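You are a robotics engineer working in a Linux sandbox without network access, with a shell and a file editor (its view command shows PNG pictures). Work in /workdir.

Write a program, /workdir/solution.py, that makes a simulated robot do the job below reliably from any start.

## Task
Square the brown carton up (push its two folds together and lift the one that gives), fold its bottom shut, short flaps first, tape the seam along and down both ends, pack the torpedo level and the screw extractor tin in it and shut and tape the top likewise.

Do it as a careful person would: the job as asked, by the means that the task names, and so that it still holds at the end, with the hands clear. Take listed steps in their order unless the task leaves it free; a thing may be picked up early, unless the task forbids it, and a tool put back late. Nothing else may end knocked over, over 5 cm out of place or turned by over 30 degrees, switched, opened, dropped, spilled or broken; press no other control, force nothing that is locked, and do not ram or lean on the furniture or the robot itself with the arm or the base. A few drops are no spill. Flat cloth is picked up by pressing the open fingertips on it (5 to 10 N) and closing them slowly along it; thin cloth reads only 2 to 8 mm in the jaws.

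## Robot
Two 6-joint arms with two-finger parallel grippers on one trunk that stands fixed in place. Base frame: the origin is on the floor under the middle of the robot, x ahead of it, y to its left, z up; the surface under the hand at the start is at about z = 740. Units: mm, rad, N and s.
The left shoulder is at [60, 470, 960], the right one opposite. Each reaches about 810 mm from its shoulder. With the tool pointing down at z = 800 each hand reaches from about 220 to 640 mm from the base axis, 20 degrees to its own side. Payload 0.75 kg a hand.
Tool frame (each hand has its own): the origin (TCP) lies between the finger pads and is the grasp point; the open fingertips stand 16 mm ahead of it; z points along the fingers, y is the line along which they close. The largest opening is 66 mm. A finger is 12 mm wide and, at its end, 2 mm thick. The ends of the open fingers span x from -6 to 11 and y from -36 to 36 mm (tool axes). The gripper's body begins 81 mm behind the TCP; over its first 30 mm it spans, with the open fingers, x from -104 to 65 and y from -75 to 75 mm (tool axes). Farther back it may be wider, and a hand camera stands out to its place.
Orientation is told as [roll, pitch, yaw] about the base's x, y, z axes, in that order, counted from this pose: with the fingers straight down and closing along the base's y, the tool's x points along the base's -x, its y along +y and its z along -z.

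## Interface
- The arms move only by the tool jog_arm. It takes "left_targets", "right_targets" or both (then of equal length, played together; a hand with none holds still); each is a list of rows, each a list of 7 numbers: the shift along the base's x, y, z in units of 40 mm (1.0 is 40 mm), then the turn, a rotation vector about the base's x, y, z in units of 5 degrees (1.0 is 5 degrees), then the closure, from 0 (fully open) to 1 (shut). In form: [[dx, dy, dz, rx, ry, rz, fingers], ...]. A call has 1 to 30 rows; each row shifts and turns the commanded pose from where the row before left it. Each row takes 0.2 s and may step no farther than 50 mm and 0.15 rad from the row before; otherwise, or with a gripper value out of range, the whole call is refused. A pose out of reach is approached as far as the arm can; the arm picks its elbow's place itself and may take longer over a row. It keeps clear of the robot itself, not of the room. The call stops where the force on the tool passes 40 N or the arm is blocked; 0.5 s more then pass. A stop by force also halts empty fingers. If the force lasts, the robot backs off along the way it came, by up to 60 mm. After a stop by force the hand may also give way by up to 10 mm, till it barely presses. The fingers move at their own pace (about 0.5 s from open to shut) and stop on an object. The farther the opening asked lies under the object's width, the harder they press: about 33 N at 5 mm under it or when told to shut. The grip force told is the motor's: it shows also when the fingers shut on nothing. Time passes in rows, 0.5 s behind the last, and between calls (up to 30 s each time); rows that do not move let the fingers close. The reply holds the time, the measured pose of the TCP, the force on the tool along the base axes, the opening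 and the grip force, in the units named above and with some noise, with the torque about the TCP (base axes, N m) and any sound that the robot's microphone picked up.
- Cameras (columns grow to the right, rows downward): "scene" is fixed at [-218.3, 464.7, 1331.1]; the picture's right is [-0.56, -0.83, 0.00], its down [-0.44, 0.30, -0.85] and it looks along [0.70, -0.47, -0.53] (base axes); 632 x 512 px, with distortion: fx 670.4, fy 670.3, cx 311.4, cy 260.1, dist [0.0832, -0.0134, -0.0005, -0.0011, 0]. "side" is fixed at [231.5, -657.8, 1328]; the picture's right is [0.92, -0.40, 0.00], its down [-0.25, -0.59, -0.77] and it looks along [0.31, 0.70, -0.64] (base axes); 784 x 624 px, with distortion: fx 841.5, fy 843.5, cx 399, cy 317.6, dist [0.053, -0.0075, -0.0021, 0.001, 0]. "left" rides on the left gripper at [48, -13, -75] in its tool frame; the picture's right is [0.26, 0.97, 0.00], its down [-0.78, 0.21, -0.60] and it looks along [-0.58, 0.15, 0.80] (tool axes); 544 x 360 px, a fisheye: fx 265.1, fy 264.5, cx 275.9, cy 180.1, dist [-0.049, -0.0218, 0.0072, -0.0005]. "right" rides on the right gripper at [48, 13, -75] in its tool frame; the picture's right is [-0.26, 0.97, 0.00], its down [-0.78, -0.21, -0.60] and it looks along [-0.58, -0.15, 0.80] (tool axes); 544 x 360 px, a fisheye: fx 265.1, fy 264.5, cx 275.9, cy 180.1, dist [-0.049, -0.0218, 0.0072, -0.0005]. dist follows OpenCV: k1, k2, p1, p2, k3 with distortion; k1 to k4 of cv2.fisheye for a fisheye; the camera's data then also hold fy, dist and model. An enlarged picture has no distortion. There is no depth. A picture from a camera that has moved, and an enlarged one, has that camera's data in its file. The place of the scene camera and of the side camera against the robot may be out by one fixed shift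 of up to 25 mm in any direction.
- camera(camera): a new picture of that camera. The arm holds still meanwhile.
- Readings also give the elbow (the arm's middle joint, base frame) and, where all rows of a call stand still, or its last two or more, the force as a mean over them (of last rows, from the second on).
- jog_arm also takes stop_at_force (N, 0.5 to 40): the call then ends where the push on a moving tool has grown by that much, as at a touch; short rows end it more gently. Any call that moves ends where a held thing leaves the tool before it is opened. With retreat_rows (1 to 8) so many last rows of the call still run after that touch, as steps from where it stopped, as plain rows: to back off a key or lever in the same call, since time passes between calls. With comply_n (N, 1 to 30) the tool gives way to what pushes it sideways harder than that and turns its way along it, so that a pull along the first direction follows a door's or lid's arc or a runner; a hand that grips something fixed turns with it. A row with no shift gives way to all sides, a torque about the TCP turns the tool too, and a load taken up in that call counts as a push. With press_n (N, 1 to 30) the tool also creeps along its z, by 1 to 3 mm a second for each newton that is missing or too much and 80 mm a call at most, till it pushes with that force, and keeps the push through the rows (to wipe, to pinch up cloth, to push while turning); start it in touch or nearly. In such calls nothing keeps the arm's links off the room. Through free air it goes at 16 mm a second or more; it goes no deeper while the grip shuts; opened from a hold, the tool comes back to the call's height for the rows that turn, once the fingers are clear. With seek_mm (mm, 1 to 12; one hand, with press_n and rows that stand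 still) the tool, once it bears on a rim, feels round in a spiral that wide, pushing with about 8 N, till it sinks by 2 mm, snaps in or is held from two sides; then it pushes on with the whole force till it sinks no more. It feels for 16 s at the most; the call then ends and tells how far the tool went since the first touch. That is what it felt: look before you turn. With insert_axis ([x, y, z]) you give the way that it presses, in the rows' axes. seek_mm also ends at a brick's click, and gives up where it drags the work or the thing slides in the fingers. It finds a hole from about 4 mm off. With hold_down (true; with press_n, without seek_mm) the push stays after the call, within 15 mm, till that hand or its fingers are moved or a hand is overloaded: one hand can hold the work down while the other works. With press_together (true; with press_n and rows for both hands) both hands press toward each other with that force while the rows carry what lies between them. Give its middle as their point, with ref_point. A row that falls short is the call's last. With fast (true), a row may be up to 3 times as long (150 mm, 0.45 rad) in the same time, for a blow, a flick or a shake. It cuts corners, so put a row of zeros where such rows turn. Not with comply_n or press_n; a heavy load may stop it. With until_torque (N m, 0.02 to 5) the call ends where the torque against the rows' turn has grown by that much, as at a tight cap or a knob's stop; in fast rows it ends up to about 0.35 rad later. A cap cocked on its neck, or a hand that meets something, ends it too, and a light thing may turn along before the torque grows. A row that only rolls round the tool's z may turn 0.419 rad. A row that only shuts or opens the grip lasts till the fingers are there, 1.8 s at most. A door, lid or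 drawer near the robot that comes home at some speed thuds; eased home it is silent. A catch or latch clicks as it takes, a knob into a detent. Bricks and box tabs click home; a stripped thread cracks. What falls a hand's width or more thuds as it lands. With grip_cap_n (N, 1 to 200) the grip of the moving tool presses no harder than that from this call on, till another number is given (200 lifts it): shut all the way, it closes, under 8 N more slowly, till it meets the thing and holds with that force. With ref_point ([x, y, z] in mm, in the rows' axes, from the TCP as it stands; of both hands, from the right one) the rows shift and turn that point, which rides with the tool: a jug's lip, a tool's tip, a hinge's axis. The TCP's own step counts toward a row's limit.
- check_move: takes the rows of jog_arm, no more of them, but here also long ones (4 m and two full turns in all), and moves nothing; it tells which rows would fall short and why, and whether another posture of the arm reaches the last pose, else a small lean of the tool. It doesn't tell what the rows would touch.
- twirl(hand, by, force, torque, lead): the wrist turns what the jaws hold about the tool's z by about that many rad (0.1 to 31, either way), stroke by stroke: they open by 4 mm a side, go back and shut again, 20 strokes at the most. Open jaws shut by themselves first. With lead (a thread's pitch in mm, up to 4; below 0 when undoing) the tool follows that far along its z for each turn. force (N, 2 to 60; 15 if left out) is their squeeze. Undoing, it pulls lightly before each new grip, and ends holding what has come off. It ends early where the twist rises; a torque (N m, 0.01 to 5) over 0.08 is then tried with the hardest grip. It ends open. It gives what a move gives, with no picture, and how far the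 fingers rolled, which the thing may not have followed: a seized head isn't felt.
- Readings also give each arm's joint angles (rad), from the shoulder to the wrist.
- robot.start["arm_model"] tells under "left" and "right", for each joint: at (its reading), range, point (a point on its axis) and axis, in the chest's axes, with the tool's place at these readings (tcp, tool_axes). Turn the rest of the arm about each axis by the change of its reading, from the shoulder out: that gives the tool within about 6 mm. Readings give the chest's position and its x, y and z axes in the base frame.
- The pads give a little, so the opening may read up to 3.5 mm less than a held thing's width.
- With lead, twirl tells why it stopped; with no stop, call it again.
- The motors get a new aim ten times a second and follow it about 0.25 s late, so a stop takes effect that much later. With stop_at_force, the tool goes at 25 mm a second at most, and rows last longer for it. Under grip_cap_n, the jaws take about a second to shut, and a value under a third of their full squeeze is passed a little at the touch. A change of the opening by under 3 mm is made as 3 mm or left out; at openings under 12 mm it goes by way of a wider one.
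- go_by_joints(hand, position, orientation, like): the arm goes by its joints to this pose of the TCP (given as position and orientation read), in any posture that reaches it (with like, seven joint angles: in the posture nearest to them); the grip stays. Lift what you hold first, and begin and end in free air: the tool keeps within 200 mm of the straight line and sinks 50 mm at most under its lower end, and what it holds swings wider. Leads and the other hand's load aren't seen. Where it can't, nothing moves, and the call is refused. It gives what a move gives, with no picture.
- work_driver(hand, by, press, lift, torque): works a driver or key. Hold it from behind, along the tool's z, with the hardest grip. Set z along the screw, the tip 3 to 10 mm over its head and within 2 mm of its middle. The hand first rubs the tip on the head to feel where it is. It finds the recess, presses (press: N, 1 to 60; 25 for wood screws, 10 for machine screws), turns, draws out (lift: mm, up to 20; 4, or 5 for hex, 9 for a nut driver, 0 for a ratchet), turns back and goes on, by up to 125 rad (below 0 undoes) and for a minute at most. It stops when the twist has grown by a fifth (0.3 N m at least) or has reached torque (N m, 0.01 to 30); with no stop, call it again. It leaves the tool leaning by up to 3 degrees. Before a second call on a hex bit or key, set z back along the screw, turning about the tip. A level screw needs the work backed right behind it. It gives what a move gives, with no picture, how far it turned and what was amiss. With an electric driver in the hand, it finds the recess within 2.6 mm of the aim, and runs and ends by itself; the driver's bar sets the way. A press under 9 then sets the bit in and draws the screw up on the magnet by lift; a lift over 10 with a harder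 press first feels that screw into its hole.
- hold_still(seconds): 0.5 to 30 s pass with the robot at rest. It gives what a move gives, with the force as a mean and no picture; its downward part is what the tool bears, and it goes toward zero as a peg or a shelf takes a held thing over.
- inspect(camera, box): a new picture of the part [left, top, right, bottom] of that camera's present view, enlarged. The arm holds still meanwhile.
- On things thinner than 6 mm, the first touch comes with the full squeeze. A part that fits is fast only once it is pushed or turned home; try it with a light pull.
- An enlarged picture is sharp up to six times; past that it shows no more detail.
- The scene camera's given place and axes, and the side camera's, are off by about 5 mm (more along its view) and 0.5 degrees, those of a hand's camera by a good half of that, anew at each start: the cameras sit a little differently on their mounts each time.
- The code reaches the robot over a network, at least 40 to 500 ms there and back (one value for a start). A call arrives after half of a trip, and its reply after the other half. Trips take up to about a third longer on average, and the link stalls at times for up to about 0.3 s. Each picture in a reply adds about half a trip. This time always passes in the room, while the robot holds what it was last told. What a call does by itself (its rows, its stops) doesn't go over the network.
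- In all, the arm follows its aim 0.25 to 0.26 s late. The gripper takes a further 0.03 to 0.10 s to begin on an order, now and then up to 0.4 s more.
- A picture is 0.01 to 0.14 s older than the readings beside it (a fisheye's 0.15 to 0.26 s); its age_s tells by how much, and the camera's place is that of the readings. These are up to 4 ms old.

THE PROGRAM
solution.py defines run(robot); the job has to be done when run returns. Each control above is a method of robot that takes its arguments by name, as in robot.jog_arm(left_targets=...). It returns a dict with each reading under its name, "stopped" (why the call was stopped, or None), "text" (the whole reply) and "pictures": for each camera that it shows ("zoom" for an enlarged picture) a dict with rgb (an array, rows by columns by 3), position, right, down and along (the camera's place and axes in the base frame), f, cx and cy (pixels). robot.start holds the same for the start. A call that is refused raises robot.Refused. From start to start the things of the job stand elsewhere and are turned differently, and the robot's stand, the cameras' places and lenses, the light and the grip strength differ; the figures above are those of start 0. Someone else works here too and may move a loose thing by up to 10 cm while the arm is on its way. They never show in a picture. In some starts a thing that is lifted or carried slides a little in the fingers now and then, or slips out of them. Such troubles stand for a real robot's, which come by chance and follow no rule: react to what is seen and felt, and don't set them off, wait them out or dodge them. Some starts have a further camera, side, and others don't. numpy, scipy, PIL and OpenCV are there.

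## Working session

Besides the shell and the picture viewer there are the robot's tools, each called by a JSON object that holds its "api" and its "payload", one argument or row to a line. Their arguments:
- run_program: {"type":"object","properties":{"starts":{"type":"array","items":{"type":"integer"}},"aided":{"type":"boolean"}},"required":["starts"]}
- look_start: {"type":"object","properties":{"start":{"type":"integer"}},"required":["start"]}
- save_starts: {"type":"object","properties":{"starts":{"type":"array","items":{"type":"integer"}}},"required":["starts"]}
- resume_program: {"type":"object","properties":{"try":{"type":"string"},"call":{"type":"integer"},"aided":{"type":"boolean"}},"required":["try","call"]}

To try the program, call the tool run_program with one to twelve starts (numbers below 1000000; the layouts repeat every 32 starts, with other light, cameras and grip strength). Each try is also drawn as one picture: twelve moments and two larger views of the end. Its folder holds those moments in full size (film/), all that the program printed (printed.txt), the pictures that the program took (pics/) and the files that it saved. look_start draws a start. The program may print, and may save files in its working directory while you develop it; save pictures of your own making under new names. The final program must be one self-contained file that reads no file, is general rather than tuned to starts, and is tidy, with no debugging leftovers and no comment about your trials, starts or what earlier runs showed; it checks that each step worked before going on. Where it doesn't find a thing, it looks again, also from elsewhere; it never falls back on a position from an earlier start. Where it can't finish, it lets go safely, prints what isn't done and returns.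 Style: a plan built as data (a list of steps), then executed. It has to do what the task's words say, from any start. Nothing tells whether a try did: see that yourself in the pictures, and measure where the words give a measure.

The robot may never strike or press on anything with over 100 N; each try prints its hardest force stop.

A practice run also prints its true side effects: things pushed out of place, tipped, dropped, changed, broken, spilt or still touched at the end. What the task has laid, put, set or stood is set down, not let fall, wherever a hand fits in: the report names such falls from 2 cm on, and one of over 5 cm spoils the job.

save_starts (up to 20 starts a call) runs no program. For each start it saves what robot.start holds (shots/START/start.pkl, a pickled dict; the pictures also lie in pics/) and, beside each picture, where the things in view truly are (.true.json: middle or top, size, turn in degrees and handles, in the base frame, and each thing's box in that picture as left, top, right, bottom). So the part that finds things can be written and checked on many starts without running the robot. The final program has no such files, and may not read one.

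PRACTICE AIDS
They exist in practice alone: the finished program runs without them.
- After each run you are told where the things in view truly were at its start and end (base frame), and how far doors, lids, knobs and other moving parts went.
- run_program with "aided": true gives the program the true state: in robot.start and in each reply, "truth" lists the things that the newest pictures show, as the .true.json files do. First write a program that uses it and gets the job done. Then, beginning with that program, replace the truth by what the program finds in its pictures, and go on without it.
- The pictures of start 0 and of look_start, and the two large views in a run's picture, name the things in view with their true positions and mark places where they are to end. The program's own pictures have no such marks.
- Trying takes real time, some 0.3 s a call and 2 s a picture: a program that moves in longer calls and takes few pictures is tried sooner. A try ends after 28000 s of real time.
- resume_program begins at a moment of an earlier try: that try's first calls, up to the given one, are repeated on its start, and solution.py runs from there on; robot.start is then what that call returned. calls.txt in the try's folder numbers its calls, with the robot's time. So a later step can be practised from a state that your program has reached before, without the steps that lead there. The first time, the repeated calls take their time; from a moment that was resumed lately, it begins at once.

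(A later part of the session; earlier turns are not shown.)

```bash
cd /workdir && cat src/a_arms.py src/b_sight.py
```

```text
"""Erects the brown carton, packs the torpedo level and the screw extractor tin in it and tapes it shut.

The job is the list PLAN at the end of this file. Everything is found with the two hand cameras.
"""
from collections import Counter, namedtuple
from contextlib import suppress
from copy import copy
from itertools import product

import cv2
import numpy as np
from scipy.ndimage import map_coordinates
from scipy.spatial.transform import Rotation

# ---------------------------------------------------------------- geometry
# Poses are 4 x 4 matrices; lengths are in mm and angles in degrees unless noted.


def at(x=0.0, y=0.0, z=0.0):
    pose = np.eye(4)
    pose[:3, 3] = x, y, z
    return pose


def turn(rotvec):
    pose = np.eye(4)
    pose[:3, :3] = cv2.Rodrigues(np.asarray(rotvec, float))[0]
    return pose


def rx(angle):
    return turn([np.radians(angle), 0, 0])


def ry(angle):
    return turn([0, np.radians(angle), 0])


def rz(angle):
    return turn([0, 0, np.radians(angle)])


def inv(pose):
    return np.linalg.inv(pose)


def place(pose):
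    return pose[:3, 3]


def heading(pose):
    return np.degrees(np.arctan2(pose[1, 0], pose[0, 0]))


def carry(pose, points):
    return np.asarray(points, float) @ pose[:3, :3].T + pose[:3, 3]


def between(a, b):
    """Shift and rotation vector (rad), in base axes, that lead from pose a to pose b."""
    return place(b) - place(a), Rotation.from_matrix(b[:3, :3] @ a[:3, :3].T).as_rotvec()


def blend(a, b, part):
    shift, rotvec = between(a, b)
    pose = turn(rotvec * part) @ a
    pose[:3, 3] = place(a) + shift * part
    return pose


def sind(angle):
    return np.sin(np.radians(angle))


def cosd(angle):
    return np.cos(np.radians(angle))


def norm(vector):
    return float(np.linalg.norm(vector))


def wrap(angle, period=360.0):
    return (angle + period / 2) % period - period / 2


# ---------------------------------------------------------------- arms

HANDS = ("left", "right")
SIDE = {"left": 1, "right": -1}
TABLE = 740.0
DOWN = np.diag([-1.0, 1.0, -1.0, 1.0])
TIPS = at(z=-16)  # pose of the fingertips -> pose of the TCP
UPPER_ARM, ELBOW_OFFSET, FOREARM, WRIST = np.hypot(300, 60), np.arctan2(60, 300), 300.0, 199.7
REACH = 590.0  # shoulder to wrist
LIMITS = np.array([[-3.05, 3.05], [-1.81, 1.22], [0.04, 3.10], [-3.05, 3.05], [-1.83, 2.19], [-3.05, 3.05]])
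FRICTION = np.array([0.003, 0.014, 0.0083, 0, 0, 0])  # rad by which each joint trails its aim
STIFFNESS = np.array([150e3, 160e3, 230e3, 120e3, 120e3, 120e3])  # N mm / rad
RAISED = np.radians([0, -4, 82])  # the first three joints of an arm that has room to turn its wrist
HOME = {hand: at(380, SIDE[hand] * 330, 1040) @ DOWN for hand in HANDS}


def shoulder(hand):
    return np.array([60.0, 470.0 * SIDE[hand], 960.0])


def stretch(hand, pose):
    return norm(carry(pose, [0, 0, -WRIST]) - shoulder(hand))


def joints_for(hand, pose, bend=1):
    """The six joint angles (rad) for a TCP pose; the sign of `bend` tells which way the wrist is bent."""
    wrist = carry(pose, [0, 0, -WRIST]) - shoulder(hand)
    span = np.clip(norm(wrist), 20.0, UPPER_ARM + FOREARM - 0.5)
    swing = np.arctan2(wrist[1], wrist[0])
    lift = (np.pi / 2 - np.arctan2(wrist[2], np.hypot(*wrist[:2]))
            - np.arccos((UPPER_ARM ** 2 + span ** 2 - FOREARM ** 2) / (2 * UPPER_ARM * span)))
    elbow = np.pi - np.arccos((UPPER_ARM ** 2 + FOREARM ** 2 - span ** 2) / (2 * UPPER_ARM * FOREARM))
    m = (turn([0, np.pi / 2 - lift - elbow, 0]) @ turn([0, 0, -swing]) @ pose @ ry(-90))[:3, :3]
    roll, pitch, spin = np.arctan2(m[1, 0], -m[2, 0]), np.arccos(np.clip(m[0, 0], -1, 1)), np.arctan2(m[0, 1], m[0, 2])
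    sign, half = -SIDE[hand], np.pi * (bend < 0)
    return np.array([sign * swing, lift - ELBOW_OFFSET, elbow + ELBOW_OFFSET,
                     wrap(sign * roll + half, 2 * np.pi), pitch * np.cos(half), wrap(sign * spin + half, 2 * np.pi)])


def links(hand, q):
    """Elbow, wrist and TCP pose for six joint angles."""
    sign = -SIDE[hand]
    base = at(*shoulder(hand)) @ turn([0, 0, sign * q[0]])
    elbow = base @ turn([0, q[1] + ELBOW_OFFSET, 0]) @ at(z=UPPER_ARM)
    wrist = elbow @ turn([0, q[2] - ELBOW_OFFSET - np.pi / 2, 0]) @ at(x=FOREARM)
    tool = wrist @ turn([sign * q[3], 0, 0]) @ turn([0, q[4], 0]) @ turn([sign * q[5], 0, 0]) @ ry(90) @ at(z=WRIST)
    return place(elbow), place(wrist), tool


def give(hand, q, force, point):
    """How far the joints' aims have to lie ahead for a point of the hand to push with this force."""
    if not np.any(force):
        return np.zeros(6)
    before = carry(links(hand, q)[2], point)
    return np.array([(carry(links(hand, q + nudge)[2], point) - before) @ force / 1e-4 for nudge in np.eye(6) * 1e-4]) / STIFFNESS


def slack(q):
    return float(np.minimum(q - LIMITS[:, 0], LIMITS[:, 1] - q).min())


def comfortable(hand, pose):
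    q = joints_for(hand, pose)
    return stretch(hand, pose) < REACH - 4 and slack(q) > 0.15 and q[4] > 0.25


def closure(width):
    return 1 - min(width, 66) / 66


class Trouble(Exception):
    """Something did not work."""


def require(condition, trouble):
    if not condition:
        raise Trouble(trouble)


class Arms:
    """Moves the hands along paths and makes up for the friction and the give of the soft joints."""

    def __init__(self, robot):
        self.robot = robot
        self.reply = robot.start
        self.heard = Counter()
        self.errors = {hand: np.zeros(12) for hand in HANDS}  # of the six joints' readings and of the camera's mount
        self.aim = {hand: self.pose(hand) for hand in HANDS}
        self.lead = {hand: np.zeros(6) for hand in HANDS}  # of the joints' aims, against friction
        self.push = {hand: np.zeros(3) for hand in HANDS}
        self.point = {hand: np.zeros(3) for hand in HANDS}  # that pushes, in the tool's axes
        self.grip = {hand: 0.0 for hand in HANDS}

    def joints(self, hand):
        return np.delete(self.reply[hand + "_joint angles"], 2)

    def pose(self, hand):
        pose = turn(Rotation.from_euler("xyz", self.reply[hand + "_orientation"]).as_rotvec()) @ DOWN
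        pose[:3, 3] = self.reply[hand + "_position"]
        q = self.joints(hand)
        return links(hand, q + np.radians(self.errors[hand][:6]))[2] @ inv(links(hand, q)[2]) @ pose

    def width(self, hand):
        return self.reply[hand + "_width"]

    def rows(self, hand, beats):
        """The rows of jog_arm for a list of (pose, closure, force)."""
        bend, zero = self.joints(hand)[4], np.radians(self.errors[hand][:6])

        def command(q):
            return links(hand, q + self.lead[hand] + give(hand, q, self.push[hand], self.point[hand]))[2]

        q = joints_for(hand, self.aim[hand], bend) - zero
        sent, rows = command(q), []
        for pose, self.grip[hand], self.push[hand] in beats:
            beyond = max(0.0, stretch(hand, pose) - REACH)
            self.aim[hand] = at(*(shoulder(hand) - carry(pose, [0, 0, -WRIST])) * beyond / (beyond + REACH)) @ pose
            before, q = q, joints_for(hand, self.aim[hand], bend) - zero
            self.lead[hand] = np.clip(self.lead[hand] + 5 * (q - before), -FRICTION, FRICTION)
            target = command(q)
            shift, rotvec = between(sent, target)
            part = min(1.0, 49 / max(norm(shift), 1e-6), 0.147 / max(norm(rotvec), 1e-6))
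            sent = blend(sent, target, part)
            rows.append([round(float(v), 5) for v in (*shift * part / 40, *np.degrees(rotvec * part) / 5, self.grip[hand])])
        return rows

    def jog(self, beats):
        try:
            self.reply = self.robot.jog_arm(**{hand + "_targets": self.rows(hand, part) for hand, part in beats.items()})
            stopped = self.reply["stopped"]
            self.heard.update(self.reply["text"].partition("heard: ")[2].split("\n")[0].split(", "))
        except self.robot.Refused as refusal:
            stopped = f"a move was refused ({refusal})"
        for hand in beats:
            if stopped or f"{hand} hand out of reach" in self.reply["text"]:
                self.aim[hand], self.lead[hand], self.push[hand] = self.pose(hand), np.zeros(6), np.zeros(3)
        require(not stopped, stopped)

    def move(self, paths, step=25.0, grip=None, push=None, touch=False, rest=0):
        """Play equally long lists of poses, one list a hand, with `step` mm a row at most and `rest` still rows.

        `grip` and `push` give, by hand, the closure and the force to end with. With `touch` the hands end against
        something and keep their aims; in free air the next move starts from where they have got to."""
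        paths = {hand: [self.aim[hand], *(path if isinstance(path, list) else [path])] for hand, path in paths.items()}
        spans = [[between(a, b) for a, b in zip(path, path[1:])] for path in paths.values()]
        counts = [int(np.ceil(max(max(norm(shift) / step, norm(rotvec) / min(0.115, step / 150), 0.1) for shift, rotvec in legs)))
                  for legs in zip(*spans)]
        total, beats = sum(counts), {}
        for hand, path in paths.items():
            poses = [blend(a, b, (k + 1) / count) for a, b, count in zip(path, path[1:], counts) for k in range(count)]
            more_grip = (grip or {}).get(hand, self.grip[hand]) - self.grip[hand]
            more_push = (push or {}).get(hand, np.zeros(3)) - self.push[hand]
            beats[hand] = [(pose, self.grip[hand] + more_grip * min(1, k / total), self.push[hand] + more_push * min(1, k / min(4, total + rest)))
                           for k, pose in enumerate(poses + path[-1:] * rest, 1)]
        for first in range(0, total + rest, 30):
            self.jog({hand: part[first:first + 30] for hand, part in beats.items()})
        for hand in paths:
            if not touch and not self.push[hand].any():
                self.aim[hand] = self.pose(hand)

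    def press(self, forces):
        """Push with these forces where the hands are."""
        self.move({hand: self.aim[hand] for hand in forces}, push=forces, rest=2)

    def fingers(self, hand, width, touch=False):
        self.move({hand: self.aim[hand]}, grip={hand: closure(width)}, touch=touch, rest=2)

    def settle(self, targets, within=2.5):
        """Creep the hands onto their targets in free air."""
        for _ in range(2):
            off = {hand: pose for hand, pose in targets.items() if norm(place(self.pose(hand)) - place(pose)) > within}
            if off:
                self.move(off, step=10)

    def swing(self, targets, grip=None):
        """Go to the targets with the joints turning evenly."""
        ends = {hand: [joints_for(hand, pose, self.joints(hand)[4]) for pose in (self.aim[hand], target)] for hand, target in targets.items()}
        for count in range(1, 200):
            paths = {hand: [links(hand, q)[2] for q in np.linspace(*pair, count + 1)] for hand, pair in ends.items()}
            legs = [between(a, b) for path in paths.values() for a, b in zip(path, path[1:])]
            if all(norm(shift) < 38 and norm(rotvec) < 0.11 for shift, rotvec in legs):
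                break
        self.move({hand: path[1:] for hand, path in paths.items()}, step=40, grip=grip, rest=1)

    def travel(self, hand, target, grip=None, high=False):
        """Swing to the target, by way of the raised arm if told so or if the wrist has far to turn."""
        wrists = [joints_for(hand, pose, self.joints(hand)[4])[3:] for pose in (self.aim[hand], target)]
        if high or abs(wrists[0][0] - wrists[1][0]) > 1:
            for wrist in wrists:
                self.swing({hand: links(hand, np.r_[RAISED, wrist])[2]})
        self.swing({hand: target}, grip)

    def view(self, hand):
        view = View(self.robot.camera(camera=hand)["pictures"][hand], hand, self.joints(hand))
        view.pose = view.corrected(self.errors[hand])
        return view

    def views(self):
        return [self.view(hand) for hand in HANDS]


# ---------------------------------------------------------------- seeing


class View:
    """One picture of a hand's fisheye camera, with the camera's pose (columns: right, down, along, position)."""

    def __init__(self, picture, hand, joints):
        self.hand, self.joints = hand, joints
        self.rgb = np.asarray(picture["rgb"], np.float32)
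        self.pose = np.eye(4)
        self.pose[:3] = np.column_stack([picture[key] for key in ("right", "down", "along", "position")])
        self.pose[:3, :3] = Rotation.from_matrix(self.pose[:3, :3]).as_matrix()
        self.mount = inv(links(hand, joints)[2]) @ self.pose
        self.focal = np.array([picture["f"], picture["fy"]])
        self.centre = np.array([picture["cx"], picture["cy"]])
        self.dist = np.asarray(picture["dist"], float)
        smooth = cv2.GaussianBlur(self.rgb, (0, 0), 2)
        bright = smooth.min(axis=2)
        plain = (bright > 0.6 * np.percentile(bright, 95)) & (np.ptp(smooth, axis=2) < 0.3 * bright) & (smooth.max(axis=2) < 250)
        white = np.median(smooth[plain], axis=0) if plain.sum() > 500 else np.full(3, 170.0)
        self.rgb = self.rgb / white.astype(np.float32)
        smooth = cv2.GaussianBlur(self.rgb, (0, 0), 1)
        black = (smooth.max(axis=2) < 0.2) & (np.ptp(smooth, axis=2) < 0.07)
        black = cv2.morphologyEx(black.astype(np.uint8), cv2.MORPH_OPEN, np.ones((7, 7), np.uint8))
        self.hidden = cv2.dilate(black, np.ones((7, 7), np.uint8)).astype(np.float32)

    def corrected(self, errors):
        """Where the camera truly was, given the errors of the joints' readings and of its mount."""
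        return nudged(links(self.hand, self.joints + np.radians(errors[:6]))[2] @ self.mount, errors[6:])

    def pixels(self, points, pose=None):
        pose = self.pose if pose is None else pose
        local = (np.asarray(points, float) - place(pose)) @ pose[:3, :3]
        radius = np.hypot(local[..., :1], local[..., 1:2]) + 1e-9
        angle = np.minimum(np.arctan2(radius, local[..., 2:]), 1.5)
        return local[..., :2] / radius * angle * np.polyval([*self.dist[::-1], 1], angle ** 2) * self.focal + self.centre

    def covers(self, point):
        pixel = self.pixels(point)
        return (0 < pixel).all() and (pixel < self.rgb.shape[1::-1]).all() and norm((pixel - self.centre) / self.focal) < 0.97

    def rays(self, pixels):
        """Directions, in the camera's axes, in which the camera sees these pixels."""
        flat = (np.asarray(pixels, float) - self.centre) / self.focal
        angle = radius = np.linalg.norm(flat, axis=-1, keepdims=True) + 1e-9
        for _ in range(8):
            angle = radius / np.polyval([*self.dist[::-1], 1], angle ** 2)
        return np.concatenate([flat / radius * np.sin(angle), np.cos(angle)], axis=-1)

    def sample(self, image, pixels, outside=np.nan):
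        values = map_coordinates(image, [pixels[..., 1].ravel(), pixels[..., 0].ravel()], order=1, cval=outside)
        return values.reshape(pixels.shape[:-1])

    def tint(self, colour):
< truncated lines 342-370 >
...0, 0.0, -1.0)
    for yaw in yaws:
        beyond = (np.abs(grid @ rz(yaw)[:2, :2]) - np.array(size) / 2).max(axis=2)
        inside, around = beyond < 0, (beyond > 0) & (beyond < 24)
        scores = cv2.filter2D(votes, -1, (inside / inside.sum() - around / around.sum()) / 2, borderType=cv2.BORDER_CONSTANT)
        if scores.max() > best[3]:
            best = (*MAP[np.unravel_index(scores.argmax(), scores.shape)], yaw, float(scores.max()))
    return best


def mount_error(views):
    """How far a hand's camera sits from its told place, by the corners of the open fingertips in its pictures."""
    view, bright, rays = views[0], np.percentile([view.rgb.max(axis=2) for view in views], 70, axis=0), []
    for side in (-1, 1):
        origin = (view.pixels(FINGER_CORNER + [0, 33 * side, 0], view.mount) - 25).astype(int)
        patch = cv2.getRectSubPix(bright.astype(np.float32), (50, 50), tuple(origin + 24.5))
        patch = cv2.resize(patch, None, fx=6, fy=6, interpolation=cv2.INTER_CUBIC)
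        regions = cv2.connectedComponents((patch < 0.5 * np.percentile(patch, 75) + 0.05).astype(np.uint8))[1]
        finger = np.argwhere(regions == np.bincount(regions[regions > 0], minlength=2).argmax())[:, ::-1] / 6 - 5 / 12 + origin
        rays.append(view.mount[:3, :3] @ view.rays(finger[np.argmax(finger @ [-0.35 * side, -1])]))
    ranges = np.linalg.lstsq(np.column_stack([-rays[0], rays[1]]), [0, 66, 0], rcond=None)[0]
    error = (FINGER_CORNER - place(view.mount) - ranges @ rays / 2) @ view.mount[:3, :3]
    return error if norm(error) < 14 else np.zeros(3)


def pierced(eye, points, faces, short=0.0):
    """Whether the rays from the eye through the points meet a face; `short`: only that far in front of the point."""
    rays = points - eye
    normal = np.cross(faces[:, 2] - faces[:, 0], faces[:, 3] - faces[:, 1])
    depth = np.einsum("fk,fk->f", faces[:, 0] - eye, normal) / (rays @ normal.T + 1e-9)
    fans = np.cross(faces - eye, np.roll(faces, -1, axis=1) - eye)
    inside = (np.einsum("nk,fsk->nfs", rays, fans) <= 0).all(axis=2) & (depth > 0)
    if short:
        inside &= depth < 1 - short / np.linalg.norm(rays, axis=1, keepdims=True)
    return inside.any(axis=1)


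class Outline:
    """Points on the edges that a view shows of a shape (an array of four-cornered faces, turning left from outside)."""

    def __init__(self, view, faces, spacing=8.0):
        eye = place(view.pose)
        normal = np.cross(faces[:, 2] - faces[:, 0], faces[:, 3] - faces[:, 1])
        normal /= np.linalg.norm(normal, axis=1, keepdims=True)
        toward = eye - faces.mean(axis=1)
        front = np.einsum("fk,fk->f", toward, normal) > 0.03 * np.linalg.norm(toward, axis=1)
        sides = np.roll(faces, -1, axis=1) - faces
        counts = np.round(np.linalg.norm(sides, axis=2) / spacing).astype(int) * front[:, None]
        self.face, self.side = np.divmod(np.repeat(np.arange(counts.size), counts.ravel()), 4)
        self.part = np.concatenate([(np.arange(n) + 0.5) / max(n, 1) for n in counts.ravel()])[:, None]
        points, along = self.points(faces), sides[self.face, self.side]
        along /= np.linalg.norm(along, axis=1, keepdims=True)
        outward = np.cross(along, eye - points)
        outward *= np.linalg.norm(eye - points, axis=1, keepdims=True) / np.linalg.norm(outward, axis=1, keepdims=True) / view.focal[0]
        pixels = view.pixels(points)
        run = view.pixels(points + along) - pixels
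        self.across = np.column_stack([-run[:, 1], run[:, 0]]) / (np.linalg.norm(run, axis=1, keepdims=True) + 1e-9)
        self.free = ~(pierced(eye, points + 3 * outward, faces[front]) | pierced(eye, points + 6 * outward, faces[front]))
        keep = ~pierced(eye, points, faces[front], short=2.0) & (view.sample(view.hidden, pixels, 1.0) < 0.5)
        for name in ("face", "side", "part", "across", "free"):
            setattr(self, name, getattr(self, name)[keep])

    def points(self, faces):
        return faces[self.face, self.side] * (1 - self.part) + faces[self.face, (self.side + 1) % 4] * self.part


def find_edges(view, tint, pixels, across, free, reach):
    """For each point, how far along `across` the picture has its edge, and how clear that edge is (0 to 1)."""
    steps = np.arange(-reach - 1.5, reach + 2, 0.5)
    lines = pixels[:, None] + steps[:, None] * across[:, None]
    along = across[:, None, ::-1] * [1.5, -1.5]
    values = sum(view.sample(tint, lines + side * along) for side in (-1, 0, 1)) / 3
    values[view.sample(view.hidden, lines, 1.0) > 0.5] = np.nan
    drop = np.nan_to_num(values[:, :-4] - values[:, 4:])
    drop = np.where(free[:, None], drop, np.abs(drop))
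    steps = steps[2:-2]
    peaks = (drop[:, 1:-1] >= drop[:, :-2]) & (drop[:, 1:-1] >= drop[:, 2:]) & (drop[:, :-2] != 0) & (drop[:, 2:] != 0)
    best = 1 + np.argmax(peaks * drop[:, 1:-1] * np.exp(-(steps[1:-1] / (1.5 * reach)) ** 2), axis=1)
    rows = np.arange(len(best))
    before, top, after = (drop[rows, best + k] for k in (-1, 0, 1))
    offset = steps[best] + np.clip(0.25 * (after - before) / np.maximum(2 * top - before - after, 1e-6), -0.25, 0.25)
    return offset, np.clip((top - 0.02) / 0.05, 0, 1) * peaks[rows, best - 1]


def nudged(pose, change):
    """The pose shifted (mm) and turned (degrees) along its own axes."""
    return pose @ at(*change[:3]) @ turn(np.radians(change[3:]))


# `share` is the part of the outline that agrees with the pictures, `shares` the same by view, `count` its number of points.
Fit = namedtuple("Fit", "values share shares count")


def fit(views, shape, guess, spread, colour, cameras=None, loose=(1, 1, 1, 0.25, 0.25, 0.25), reaches=(20, 14, 9, 6, 4, 3, 3), inner=0.0):
    """Fit shape(values) to the edges in the views.

    `spread` tells how far each value may lie from the guess and `loose` the same for the six numbers of each
    camera's pose. cameras(values) gives these poses if they depend on the values. `inner` is the weight of the
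    edges that lie within the outline."""
    size = len(guess)
    prior = np.concatenate([guess, np.zeros(6 * len(views))])
    stiff = 1 / np.concatenate([spread, np.tile(loose, len(views))]) ** 2
    state, given = prior.copy(), [view.pose for view in views]
    cameras = cameras or (lambda values: given)
    tints = [view.tint(colour) for view in views]
    views = [copy(view) for view in views]
    for reach in reaches:
        faces, poses = shape(state[:size]), cameras(state[:size])
        others = [(shape(state[:size] + nudge), cameras(state[:size] + nudge)) for nudge in 0.01 * np.eye(size)]
        slopes, offsets, weights, frees = [], [], [], []
        for i, view in enumerate(views):
            own = slice(size + 6 * i, size + 6 * i + 6)
            view.pose = nudged(poses[i], state[own])
            outline = Outline(view, faces)
            points = outline.points(faces)
            pixels = view.pixels(points)
            play = inv(poses[i]) @ view.pose
            moved = [view.pixels(outline.points(other), other_poses[i] @ play) for other, other_poses in others]
            moved += [view.pixels(points, nudged(poses[i], state[own] + nudge)) for nudge in 0.01 * np.eye(6)]
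            slope = np.zeros((len(points), len(state)))
            slope[:, np.r_[:size, own]] = np.einsum("pnk,nk->np", np.array(moved) - pixels, outline.across) / 0.01
            offset, clear = find_edges(view, tints[i], pixels, outline.across, outline.free, reach)
            slopes.append(slope), offsets.append(offset), frees.append(outline.free)
            weights.append(clear * np.where(outline.free, 1.0, inner))
        slope, offset, weight, free = (np.concatenate(part) for part in (slopes, offsets, weights, frees))
        change = np.zeros(len(state))
        for scale in (reach, reach / 2, reach / 4, reach / 4):
            trust = weight / (1 + ((offset - slope @ change) / scale) ** 2) ** 2 / 4
            sureness = slope.T @ (slope * trust[:, None]) + np.diag(stiff)
            change = np.linalg.solve(sureness, slope.T @ (trust * offset) + stiff * (prior - state))
        state += change
    agree = np.split((np.abs(offset - slope @ change) < 1.5) & (weight > 0.3) & free, np.cumsum([len(f) for f in frees])[:-1])
    shares = np.array([part.sum() / max(f.sum(), 1) for part, f in zip(agree, frees)])
    count = sum(part.sum() for part in agree)
    return Fit(state[:size], count / max(free.sum(), 1), shares, int(count))


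def merit(found):
    return found.share * np.sqrt(found.count)


# ---------------------------------------------------------------- shapes

CARD = 3.7  # thickness
LENGTH, WIDTH, FLAP = 240.0, 170.0, 87.0
HINGE_LONG, HINGE_SHORT = 50.5, 46.8  # from the middle of the walls
LYING, ON_FLAPS, ON_BOTTOM = 0.0, 183.0, 100.0  # how the carton stands, by the height of its upper short flaps' hinges
FLAT = 88.0  # skew of the flat carton
UP, SHORT_DOWN, SHUT = (0, 0, 0, 0), (0, 90, 0, 74), (90, 90, 90, 90)  # angles of the near, right, far and left flap


def sheet(corner, along, up):
    """The two faces of a piece of card."""
    face = corner + np.array([0 * up, along, along + up, up])
    half = np.cross(along, up) / norm(along) / norm(up) * CARD / 2
    return [face + half, (face - half)[::-1]]


def carton_shape(pose, skew, upper, lower):
    """The carton about its middle, the walls along z."""
    end, side, up = WIDTH * np.array([cosd(skew), -sind(skew), 0]), np.array([0, LENGTH, 0]), np.array([0, 0, 1.0])
    corners = np.array([side, 0 * side, end, end + side]) - (end + side) / 2
    faces = []
    for i in range(4):
        run = corners[(i + 1) % 4] - corners[i]
        along = run / norm(run)
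        out = np.cross(along, up)
        corner, hinge, slot = corners[i] + out * CARD / 2, (HINGE_LONG, HINGE_SHORT)[i % 2], (0.0, 2.5)[i % 2]
        faces += sheet(corner - along * CARD / 2 - up * hinge, run + along * CARD, 2 * hinge * up)
        for sign, angle in ((1, upper[i]), (-1, lower[i])):
            faces += sheet(corner + along * slot + sign * hinge * up, run - 2 * along * slot, FLAP * (sign * up * cosd(angle) - out * sind(angle)))
    return carry(pose, faces)


def placed_carton(height, x, y, yaw, skew, *flaps):
    """The carton on the table: upright about x and y, or lying with the middle of its front wall there."""
    spot = at(x, y, TABLE) @ rz(yaw)
    if height == LYING:
        return carton_shape(spot @ at(0, -WIDTH / 2 * sind(skew), CARD + WIDTH / 2 * cosd(skew)) @ ry(-90), skew, UP, UP)
    return carton_shape(spot @ at(z=height - HINGE_SHORT), skew, flaps, SHUT if height == ON_BOTTOM else UP)


def prism(ring, low, high):
    """The faces of an upright prism over a convex ring of an even number of corners."""
    floor, roof = (np.column_stack([ring, np.full(len(ring), z)]) for z in (low, high))
    faces = [[floor[i - 1], floor[i], roof[i], roof[i - 1]] for i in range(len(ring))]
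    for i in range(len(ring) // 2 - 1):
        corners = [i, i + 1, -i - 2, -i - 1]
        faces += [roof[corners], floor[corners[::-1]]]
    return np.array(faces)


def oblong(length, width, cut=0.0):
    corners = np.array([[1, 1], [-1, 1], [-1, -1], [1, -1]]) * [length / 2, width / 2]
    if not cut:
        return corners
    return np.array([corner + cut * (other - corner) / norm(other - corner)
                     for i, corner in enumerate(corners) for other in (corners[i - 1], corners[i - 3])])


def disc(radius):
    return radius * np.column_stack([cosd(np.arange(0, 360, 22.5)), sind(np.arange(0, 360, 22.5))])


# `mark` is the length, width and height of the patch of colour by which a thing is first found.
Thing = namedtuple("Thing", "name hand colour mark length forms")
# One way in which a thing can lie: its shape, its width between the fingers, its frame as seen from the mark
# and by how much it has rolled out of its proper position.
Form = namedtuple("Form", "shape width origin roll", defaults=(0,))
Sighting = namedtuple("Sighting", "pose form")
TRAPEZOID = prism([[79.5, -18.5], [79.5, -5.5], [50, 18.5], [-50, 18.5], [-79.5, -5.5], [-79.5, -18.5]], -11, 11)
LEVEL = Thing("torpedo level", "left", YELLOW, (150, 30, 20), 159,
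              [Form(carry(at(z=18.5) @ rx(90), TRAPEZOID), 22, at()), Form(carry(at(z=11), TRAPEZOID), 37, at()),
               Form(carry(at(z=11), TRAPEZOID), 37, rz(180))])
TIN = Thing("screw extractor tin", "left", BLUE, (110, 56, 20), 110, [Form(prism(oblong(110, 52, 4), 0, 30), 52, at())])
# The gun's frame lies in its roller: x points from the handle to the roller, y to the side with the roll, z along the roller.
ROLLER, ROLL = disc(12), disc(54.5) + [-104, 59.3]
GUN_SHAPE = np.concatenate([prism(oblong(129, 22) + [-229.5, 32], -14, 14), prism(ROLL, -24, 24)])
TAPE_SHAPE = prism(np.where(((ROLLER - ROLL) * disc(1)).sum(axis=1, keepdims=True) > 0, ROLLER, ROLL), -24, 24)
GUN = Thing("tape gun", "right", RED, (130, 30, 35), 295,
            [Form(carry(at(0, 32, z) @ rx(roll) @ at(0, -32), GUN_SHAPE), width, rz(angle) @ at(229.5, -32), roll)
             for roll, z, width in ((0, 29, 22), (90, 32, 28), (180, 24, 22)) for angle in (0, 180)])


def refine(views, thing, rough):
    """A sighting fitted to the views, and that fit."""
    def pose(values):
        return rough.pose @ at(*values[:2]) @ rz(values[2])

    found = fit(views, lambda values: carry(pose(values), rough.form.shape), np.zeros(3), [20, 20, 10], thing.colour)
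    return Sighting(pose(found.values), rough.form), found


def find(views, thing):
    """Where and how a thing lies on the table, or None if the views don't show it."""
    x, y, yaw, score = search(views, thing.colour, thing.mark[:2], thing.mark[2], range(-90, 90, 6))
    best, most = None, 0
    for form in thing.forms if score > 0.25 else ():
        sighting, found = refine(views, thing, Sighting(at(x, y, TABLE) @ rz(yaw) @ form.origin, form))
        worth = found.count * np.sqrt(found.share) * (1.1 if form is thing.forms[0] else 1)
        whole = any(view.covers(carry(sighting.pose, form.shape).mean(axis=(0, 1))) for view in views)
        if whole and found.share > 0.4 and found.count > max(15, thing.length / 9) and worth > most:
            best, most = sighting, worth
    return best


def rummage(views, shape, guess):
    """The guess (x, y, yaw and more) moved to where the most corners of the shape look brown."""
    corners = shape([0, 0, 0, *guess[3:]]).reshape(-1, 3)
    corners += 0.08 * (corners.mean(axis=0) - corners)
    spots = np.array(list(product(np.arange(-135, 136, 15) + guess[0], np.arange(-135, 136, 15) + guess[1], [0])))
    yaws, masks = np.arange(-48, 49, 8) + guess[2], [view.mask(BROWN) for view in views]
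    scores = np.array([sum(view.sample(mask, view.pixels(carry(rz(yaw), corners) + spots[:, None]), 0.0).sum(axis=1)
                           for view, mask in zip(views, masks)) for yaw in yaws])
    turned, spot = np.unravel_index(scores.argmax(), scores.shape)
    return [*spots[spot, :2], yaws[turned], *guess[3:]]
```

```bash
cd /workdir && sed -n 52,90p src/b_sight.py; cat src/c_things.py
```

```text
    def sample(self, image, pixels, outside=np.nan):
        values = map_coordinates(image, [pixels[..., 1].ravel(), pixels[..., 0].ravel()], order=1, cval=outside)
        return values.reshape(pixels.shape[:-1])

    def tint(self, colour):
        """A mix of the colours that is zero on everything grey."""
        mix = cv2.GaussianBlur(self.rgb @ np.asarray(colour.mix, np.float32), (0, 0), 0.7)
        return colour.most * np.tanh(mix / colour.most)

    def mask(self, colour):
        """1 where the picture has this colour (a range of hues, least saturation), -1 where not, 0 on the robot."""
        hue, saturation, value = cv2.split(cv2.cvtColor(cv2.GaussianBlur(self.rgb, (0, 0), 0.8), cv2.COLOR_RGB2HSV))
        has = (np.abs(wrap(hue - colour.hue)) < colour.within) & (saturation > colour.saturation) & (value > 0.12)
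        return np.where(has, 1.0, self.hidden - 1).astype(np.float32)


Colour = namedtuple("Colour", "hue within saturation mix most")
BROWN = Colour(31, 11, 0.3, (1, 0, -1), 1.0)
YELLOW = Colour(48, 9, 0.55, (-0.6, 1.6, -1), 0.25)
BLUE = Colour(222, 25, 0.35, (-1, 0, 1), 0.2)
RED = Colour(0, 13, 0.5, (1, 0, -1), 0.5)
ORANGE = Colour(28, 12, 0.7, (0.3, 0.7, -1), 0.4)
FINGER_CORNER = np.array([9.7, 0.0, 15.8])
CELL = 4.0  # of the map of the table
MAP = np.stack(np.meshgrid(np.arange(100, 860, CELL), np.arange(-860, 640, CELL), indexing="ij"), axis=-1)


def search(views, colour, size, height, yaws):
    """Where on the table a rectangle of this colour, size and height matches best: x, y, yaw and a score up to 1."""
    points = np.dstack([MAP, np.full(MAP.shape[:2], TABLE + height)])
    votes = np.array([view.sample(view.mask(colour), view.pixels(points), 0.0) for view in views])
    votes = (votes.sum(axis=0) / np.maximum(np.abs(votes).sum(axis=0), 1)).astype(np.float32)
    span = np.arange(-(norm(size) / 2 + 24) // CELL, (norm(size) / 2 + 24) // CELL + 2) * CELL
    grid, best = np.stack(np.meshgrid(span, span, indexing="ij"), axis=-1), (0.0, 0.0, 0.0, -1.0)
    for yaw in yaws:
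        beyond = (np.abs(grid @ rz(yaw)[:2, :2]) - np.array(size) / 2).max(axis=2)
        inside, around = beyond < 0, (beyond > 0) & (beyond < 24)
        scores = cv2.filter2D(votes, -1, (inside / inside.sum() - around / around.sum()) / 2, borderType=cv2.BORDER_CONSTANT)
        if scores.max() > best[3]:


# ---------------------------------------------------------------- the scene

# x, y, z, dip, slew and roll of the poses from which the hands look at the table
LOOKOUTS = {
    "left": [(360, 90, 940, 60, 30, -50), (420, 130, 910, 100, 0, -90), (470, 330, 920, 40, 20, -90),
             (340, 40, 1000, 50, -40, -20), (440, 10, 980, 20, 0, 50), (350, 240, 940, 20, -20, 60), (420, 260, 1000, 90, 0, 0)],
    "right": [(360, -170, 980, 80, 20, -30), (420, -150, 910, 40, 0, -50), (400, -270, 900, 100, -40, 80),
              (320, -250, 920, 50, -10, 60), (360, -440, 980, 20, 20, -60), (360, -450, 970, 30, -20, -90), (460, -520, 980, 90, 0, 0)],
}
SEARCH_PLACES = {"left": [(380, 330), (380, 170), (300, 90), (440, 420), (300, 460)],
                 "right": [(340, -540), (360, -400), (420, -640), (300, -660), (330, -300)]}
Load = namedtuple("Load", "thing taken_at")


def close_to(pose, other, shift, angle):
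    return norm(place(pose) - place(other)) < shift and abs(wrap(heading(pose) - heading(other), 180)) < angle


class Job(Arms):
    """The arms, with what is known of the carton and of the loose things."""

    def __init__(self, robot):
        super().__init__(robot)
        self.carton, self.height, self.skew, self.flaps = None, LYING, FLAT, UP
        self.things = {}  # the last sighting of each
        self.load = {hand: None for hand in HANDS}
        self.gun_place = None  # where the tape gun lay at first
        self.tapings = Counter()  # by the carton's height

    def rim(self):
        return self.carton @ at(z=self.height)

    def holds(self, hand):
        return self.load[hand] is not None and self.width(hand) > 12

    def see_carton(self, views):
        """Bring what is known of the carton up to date. Tells whether the views show it."""
        def shape(values):
            return placed_carton(self.height, *values)

        def fitted(guess):
            return fit(views, shape, guess, [20, 20, 6, 8 if self.height == LYING else 3, 10, 10, 10, 10], BROWN, inner=0.3)

        here = [*place(self.carton)[:2], heading(self.carton)]
        found = fitted([*here, self.skew, *self.flaps])
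        if found.share < 0.6:
            if self.height == LYING:
                forms = [(skew, *UP) for skew in (FLAT, 60, 30, 0)]
            else:
                forms = [(0, *flaps) for flaps in (UP, SHORT_DOWN, (50, 90, 0, 74), (50, 90, 50, 74), SHUT)]
            found = max([found] + [fitted(rummage(views, shape, [*here, *form])) for form in forms], key=merit)
        if found.share < 0.45:
            return False
        self.carton, self.skew, self.flaps = at(*found.values[:2], TABLE) @ rz(found.values[2]), found.values[3], found.values[4:]
        return True

    def look(self, targets):
        """Find the carton from the poses that targets() gives for its place, and again if it stood elsewhere."""
        for _ in range(3):
            before = self.carton
            self.swing(targets(), grip={hand: 0 for hand in targets()})
            require(self.see_carton([self.view(hand) for hand in targets()]), "the carton is not to be seen")
            if close_to(self.carton, before, 35, 15):
                return

    def spot(self, thing):
        """Look for a thing from where its hand is, then from elsewhere. Tells whether it lies where it was thought to."""
        hand, before = thing.hand, self.things.get(thing.name)
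        seen, elsewhere = find([self.view(hand)], thing), list(SEARCH_PLACES[hand])
        while seen is None and elsewhere:
            self.rise(hand, 1040)
            self.travel(hand, at(*elsewhere.pop(0), 1040) @ ry(20) @ DOWN, grip={hand: 0})
            seen = find([self.view(hand)], thing)
        require(seen is not None, f"the {thing.name} is nowhere to be seen")
        self.things[thing.name] = seen
        return before is not None and len(elsewhere) == len(SEARCH_PLACES[hand]) and close_to(seen.pose, before.pose, 15, 12)

    def rise(self, hand, height):
        if self.aim[hand][2, 3] < height - 5:
            self.move({hand: at(z=height - self.aim[hand][2, 3]) @ self.aim[hand]})


def lookout(hand, x, y, z, dip, slew, roll):
    return at(x, y, z) @ rz(SIDE[hand] * slew) @ rx(SIDE[hand] * (dip - 90)) @ rz(roll) @ DOWN


def survey(job):
    """Find the flat carton and, with it as a target, the errors of both arms; then find the loose things."""
    views = []
    for i in range(len(LOOKOUTS["left"])):
        job.swing({hand: lookout(hand, *LOOKOUTS[hand][i]) for hand in HANDS})
        views += job.views()
    x, y, yaw, _ = search(views, BROWN, (274, 410), 10, range(-48, 49, 3))
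    guess = [*carry(at(x, y) @ rz(yaw), [0, WIDTH / 2, 0])[:2], yaw]
    for hand in HANDS:
        guess += [*np.zeros(6), *mount_error([view for view in views if view.hand == hand]), 0, 0, 0]

    def cameras(values):
        return [view.corrected(values[3:].reshape(2, 12)[HANDS.index(view.hand)]) for view in views]

    found = fit(views, lambda values: placed_carton(LYING, *values[:3], FLAT), guess,
                [40, 40, 10] + 2 * [1, 1, 1, 2.5, 2.5, 2.5, 0.7, 0.7, 0.7, 0.3, 0.3, 0.3], BROWN, cameras,
                loose=[0.7] * 3 + [0.15] * 3, reaches=(40, 28, 18, 12, 8, 5, 3, 3))
    require(found.share > 0.7, "the pictures of the flat carton don't agree")
    job.errors = dict(zip(HANDS, found.values[3:].reshape(2, 12)))
    job.aim = {hand: job.pose(hand) for hand in HANDS}
    job.carton = at(*found.values[:2], TABLE) @ rz(found.values[2])
    for view in views:
        view.pose = view.corrected(job.errors[view.hand])
    job.things = {thing.name: find(views, thing) for thing in (LEVEL, TIN, GUN)}


def all_found(job):
    for thing in (LEVEL, TIN, GUN):
        if job.things[thing.name] is None:
            job.spot(thing)
    return all(job.things.values())


# ---------------------------------------------------------------- loose things

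# Poses of the hand in a thing's frame: to look from, to pause at, to grip at, and as it is once the fingers have shut.
Grasp = namedtuple("Grasp", "look pause grip held")
HAND_CORNERS = np.array([[-104, 0, -81], [65, 0, -81], [0, 75, -81], [0, -75, -81]])
HANDLE = at(-186, 32, -1)  # where the tape gun is gripped, in its frame
BUTT = 69.0  # from there to where it is gripped to let it hang
GUN_STAND = at(470, -595, TABLE) @ rz(12) @ at(186, -32)  # where the right arm can take the gun as taping needs it
CLEAR_Y = 290.0  # the carton and the hands need the table up to here
PARKING = [at(x, y, TABLE) for y in (335, 405) for x in range(540, 339, -20)]


def first_grasp(thing, pose, options, turns=None, middle=at(z=24)):
    """The first grasp that the thing's hand reaches, or None; options are (tilt along it, cant across it, shift)."""
    turns = turns or sorted((0, 180), key=lambda angle: abs(wrap(heading(pose) + angle + 25 * SIDE[thing.hand])))
    for (tilt, cant, shift), half_turn in product(options, turns):
        point = middle @ at(shift, 0, abs(cant) / 3) @ rz(half_turn)
        grip = point @ rx(cant) @ ry(tilt) @ DOWN
        if carry(grip, HAND_CORNERS)[:, 2].min() > 15 and comfortable(thing.hand, pose @ grip):
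            return Grasp(at(z=40) @ grip @ at(z=-90), at(z=20) @ grip @ at(z=-30), grip, point @ ry(tilt) @ DOWN)
    return None


def slants(shifts):
    return sorted(product(range(-45, 46, 5), range(-28, 29, 7), shifts), key=lambda option: np.abs(option) @ [1, 4, 0.7])


def from_above(thing, seen):
    return first_grasp(thing, seen.pose, [(0, 0, 0)])


def leaning(thing, seen):
    return first_grasp(thing, seen.pose, slants(np.linspace(-1, 1, 5) * (thing.length / 2 - 28)))


def by_handle(thing, seen):
    """An upturned gun is taken by its butt, so that it hangs when it is lifted."""
    shifts = [-BUTT] if seen.form.roll == 180 else np.linspace(0, -BUTT, 4)
    grasp = first_grasp(thing, seen.pose, slants(shifts), (0, 180), HANDLE @ at(z=28))
    return grasp and grasp._replace(look=at(*place(HANDLE) - place(grasp.grip) + [0, 0, 180]) @ grasp.grip)


def take(job, thing, way):
    """Grip a thing; way(thing, sighting) gives the grasp, which is returned."""
    def planned():
        grasp = way(thing, job.things[thing.name])
        require(grasp is not None, f"the {thing.name} can't be gripped where it lies")
        return *job.things[thing.name], grasp

    hand = thing.hand
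    for _ in range(4):
        pose, _, grasp = planned()
        job.travel(hand, pose @ grasp.look, grip={hand: 0})
        if not job.spot(thing):
            job.rise(hand, 900)
            continue
        pose, form, grasp = planned()
        job.swing({hand: pose @ grasp.pause})
        job.settle({hand: pose @ grasp.pause})
        seen, found = refine([job.view(hand)], thing, job.things[thing.name])
        if found.share < 0.35 or not close_to(seen.pose @ grasp.grip, pose @ grasp.grip, 14, 6):
            continue
        job.move({hand: pose @ grasp.grip}, step=10, grip={hand: closure(form.width + 30)})
        require(norm(place(job.pose(hand)) - place(pose @ grasp.grip)) < 10, f"the fingers did not get round the {thing.name}")
        job.settle({hand: pose @ grasp.grip}, within=4)
        job.fingers(hand, 0)
        require(abs(job.width(hand) - form.width) < 7, f"the fingers missed the {thing.name}")
        job.load[hand] = Load(thing, job.pose(hand))
        return grasp
    raise Trouble(f"the {thing.name} is not found twice in one place")


def release(job, hand, room=20):
    thing = job.load[hand].thing
    require(job.holds(hand), f"the {thing.name} slipped out of the fingers")
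    job.load[hand] = None
    job.fingers(hand, job.width(hand) + room)


def bring(job, thing, grasp, goal, lift):
    """Carry the gripped thing low over the table and set it down at the goal."""
    job.move({thing.hand: [at(z=lift) @ job.things[thing.name].pose @ grasp.grip, at(z=lift) @ goal @ grasp.held]}, step=20)
    set_down(job, thing, grasp, goal)


def set_down(job, thing, grasp, goal):
    """Set the gripped thing down at the goal and go up to look at it."""
    hand, form = thing.hand, job.things[thing.name].form
    job.move({hand: at(z=-3) @ goal @ grasp.held}, step=10)
    release(job, hand, room=26)
    job.things[thing.name] = Sighting(goal, form)
    job.move({hand: [job.aim[hand] @ at(z=-40), at(z=90) @ job.aim[hand] @ at(z=-40)]})
    job.swing({hand: goal @ grasp.look}, grip={hand: 0})


def put_back(job, hand):
    """Set what the hand holds down where it was taken."""
    thing, taken_at = job.load[hand] or (None, None)
    if thing is not None:
        job.travel(hand, at(z=75 if thing is GUN else 210) @ taken_at, high=thing is GUN)
        job.move({hand: at(z=25) @ taken_at}, step=15)
        job.move({hand: at(z=-3) @ taken_at}, step=8, touch=True)
        release(job, hand, room=40)
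        job.move({hand: at(z=75) @ taken_at}, step=15, grip={hand: 0}, rest=1)


def spine(thing, pose):
    return carry(pose, np.linspace([-thing.length / 2, 0, 0], [thing.length / 2, 0, 0], 9))


def gap(job, thing, pose):
    """The room between a thing at this pose and the other one that goes into the carton."""
    other = TIN if thing.name == LEVEL.name else LEVEL
    width, beside = job.things[thing.name].form.width, job.things[other.name]
    return np.linalg.norm(spine(thing, pose)[:, None] - spine(other, beside.pose), axis=2).min() - (width + beside.form.width) / 2


def out_of_the_way(job, thing):
    pose, form = job.things[thing.name]
    return spine(thing, pose)[:, 1].min() - form.width / 2 > CLEAR_Y and gap(job, thing, pose) > 15 and from_above(thing, job.things[thing.name]) is not None


def first_goal(job, thing, grasp, goals):
    """The first goal with room for the gripped thing to which the hand can carry it."""
    start = job.things[thing.name].pose @ grasp.grip
    for goal in goals:
        if gap(job, thing, goal) > 30 and all(comfortable(thing.hand, blend(start, goal @ grasp.held, part)) for part in np.linspace(0.3, 1, 8)):
            return goal
    raise Trouble(f"there is no room for the {thing.name}")


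def take_from_above(job, thing):
    """Grip a thing with the left hand upright; a far one is first drawn near by whichever hand gets at it."""
    for _ in range(3):
        if from_above(thing, job.things[thing.name]) is not None:
            break
        far = thing if leaning(thing, job.things[thing.name]) else thing._replace(hand="right")
        grasp, pose = take(job, far, leaning), job.things[thing.name].pose
        shifts = sorted(product(range(-210, 1, 15), range(0, 211, 15)),
                        key=lambda shift: norm(shift) + 4 * max(0, stretch("left", at(*shift, 24) @ pose @ DOWN) - 555))
        bring(job, far, grasp, first_goal(job, far, grasp, [at(*shift) @ pose for shift in shifts]), lift=40)
        job.spot(far)
        if far.hand == "right":
            job.swing({"right": HOME["right"]})
    return take(job, thing, from_above)


def park(job, thing):
    """Put a thing that goes into the carton out of the carton's way."""
    if out_of_the_way(job, thing):
        job.travel("left", at(z=154) @ job.things[thing.name].pose @ DOWN, grip={"left": 0})
        return
    grasp = take_from_above(job, thing)
    turns = sorted((0, 180), key=lambda angle: abs(wrap(angle - heading(job.things[thing.name].pose))))
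    bring(job, thing, grasp, first_goal(job, thing, grasp, [spot @ rz(angle) for spot in PARKING for angle in turns]), lift=45)


def parked(job, thing):
    job.spot(thing)
    return out_of_the_way(job, thing)


def tip_gun_over(job, grasp):
    """Lean the gripped gun, which stands on its edge, over till it settles on its side plate."""
    axis = at(*place(grasp.held))
    bring(job, GUN, grasp._replace(held=at(z=16) @ axis @ rx(-48) @ inv(axis) @ grasp.held), GUN_STAND, lift=10)


def turn_gun_over(job, grasp):
    """Let the upturned gun hang from the fingers, swing its roller out to the other side and lay it down there."""
    def hand(angle, pitch):
        return GUN_STAND @ at(-255 * cosd(angle), 32, 28 + 255 * sind(angle)) @ ry(-pitch) @ rz(180 * (grasp.grip[1, 1] > 0)) @ DOWN

    job.move({"right": at(z=100) @ job.aim["right"]}, step=15)
    job.move({"right": at(*[450, -550, 1040] - place(job.aim["right"])) @ job.aim["right"]}, step=15)
    job.swing({"right": at(z=70) @ hand(50, 0)})
    job.move({"right": [at(z=30) @ hand(65, 35), *(hand(angle, 35) for angle in range(60, 0, -10))]}, step=12)
    set_down(job, GUN, Grasp(HANDLE @ at(z=180) @ DOWN, None, None, inv(GUN_STAND) @ hand(0, 30)), GUN_STAND)


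def shift_gun(job, goal):
    """Slide the tape gun to the goal, or to where it lay at first; one that has fallen over is first set right."""
    for _ in range(4):
        grasp = take(job, GUN, by_handle)
        pose, form = job.things[GUN.name]
        if form.roll == 0:
            job.gun_place = pose if job.gun_place is None else job.gun_place
            bring(job, GUN, grasp, job.gun_place if goal is None else goal, lift=12)
            return
        (tip_gun_over if form.roll == 90 else turn_gun_over)(job, grasp)
        job.spot(GUN)
    raise Trouble("the tape gun won't lie on its side plate")


def gun_lies(job, goal):
    job.spot(GUN)
    pose, form = job.things[GUN.name]
    return form.roll == 0 and close_to(pose, job.gun_place if goal is None else goal, 25, 7)
```

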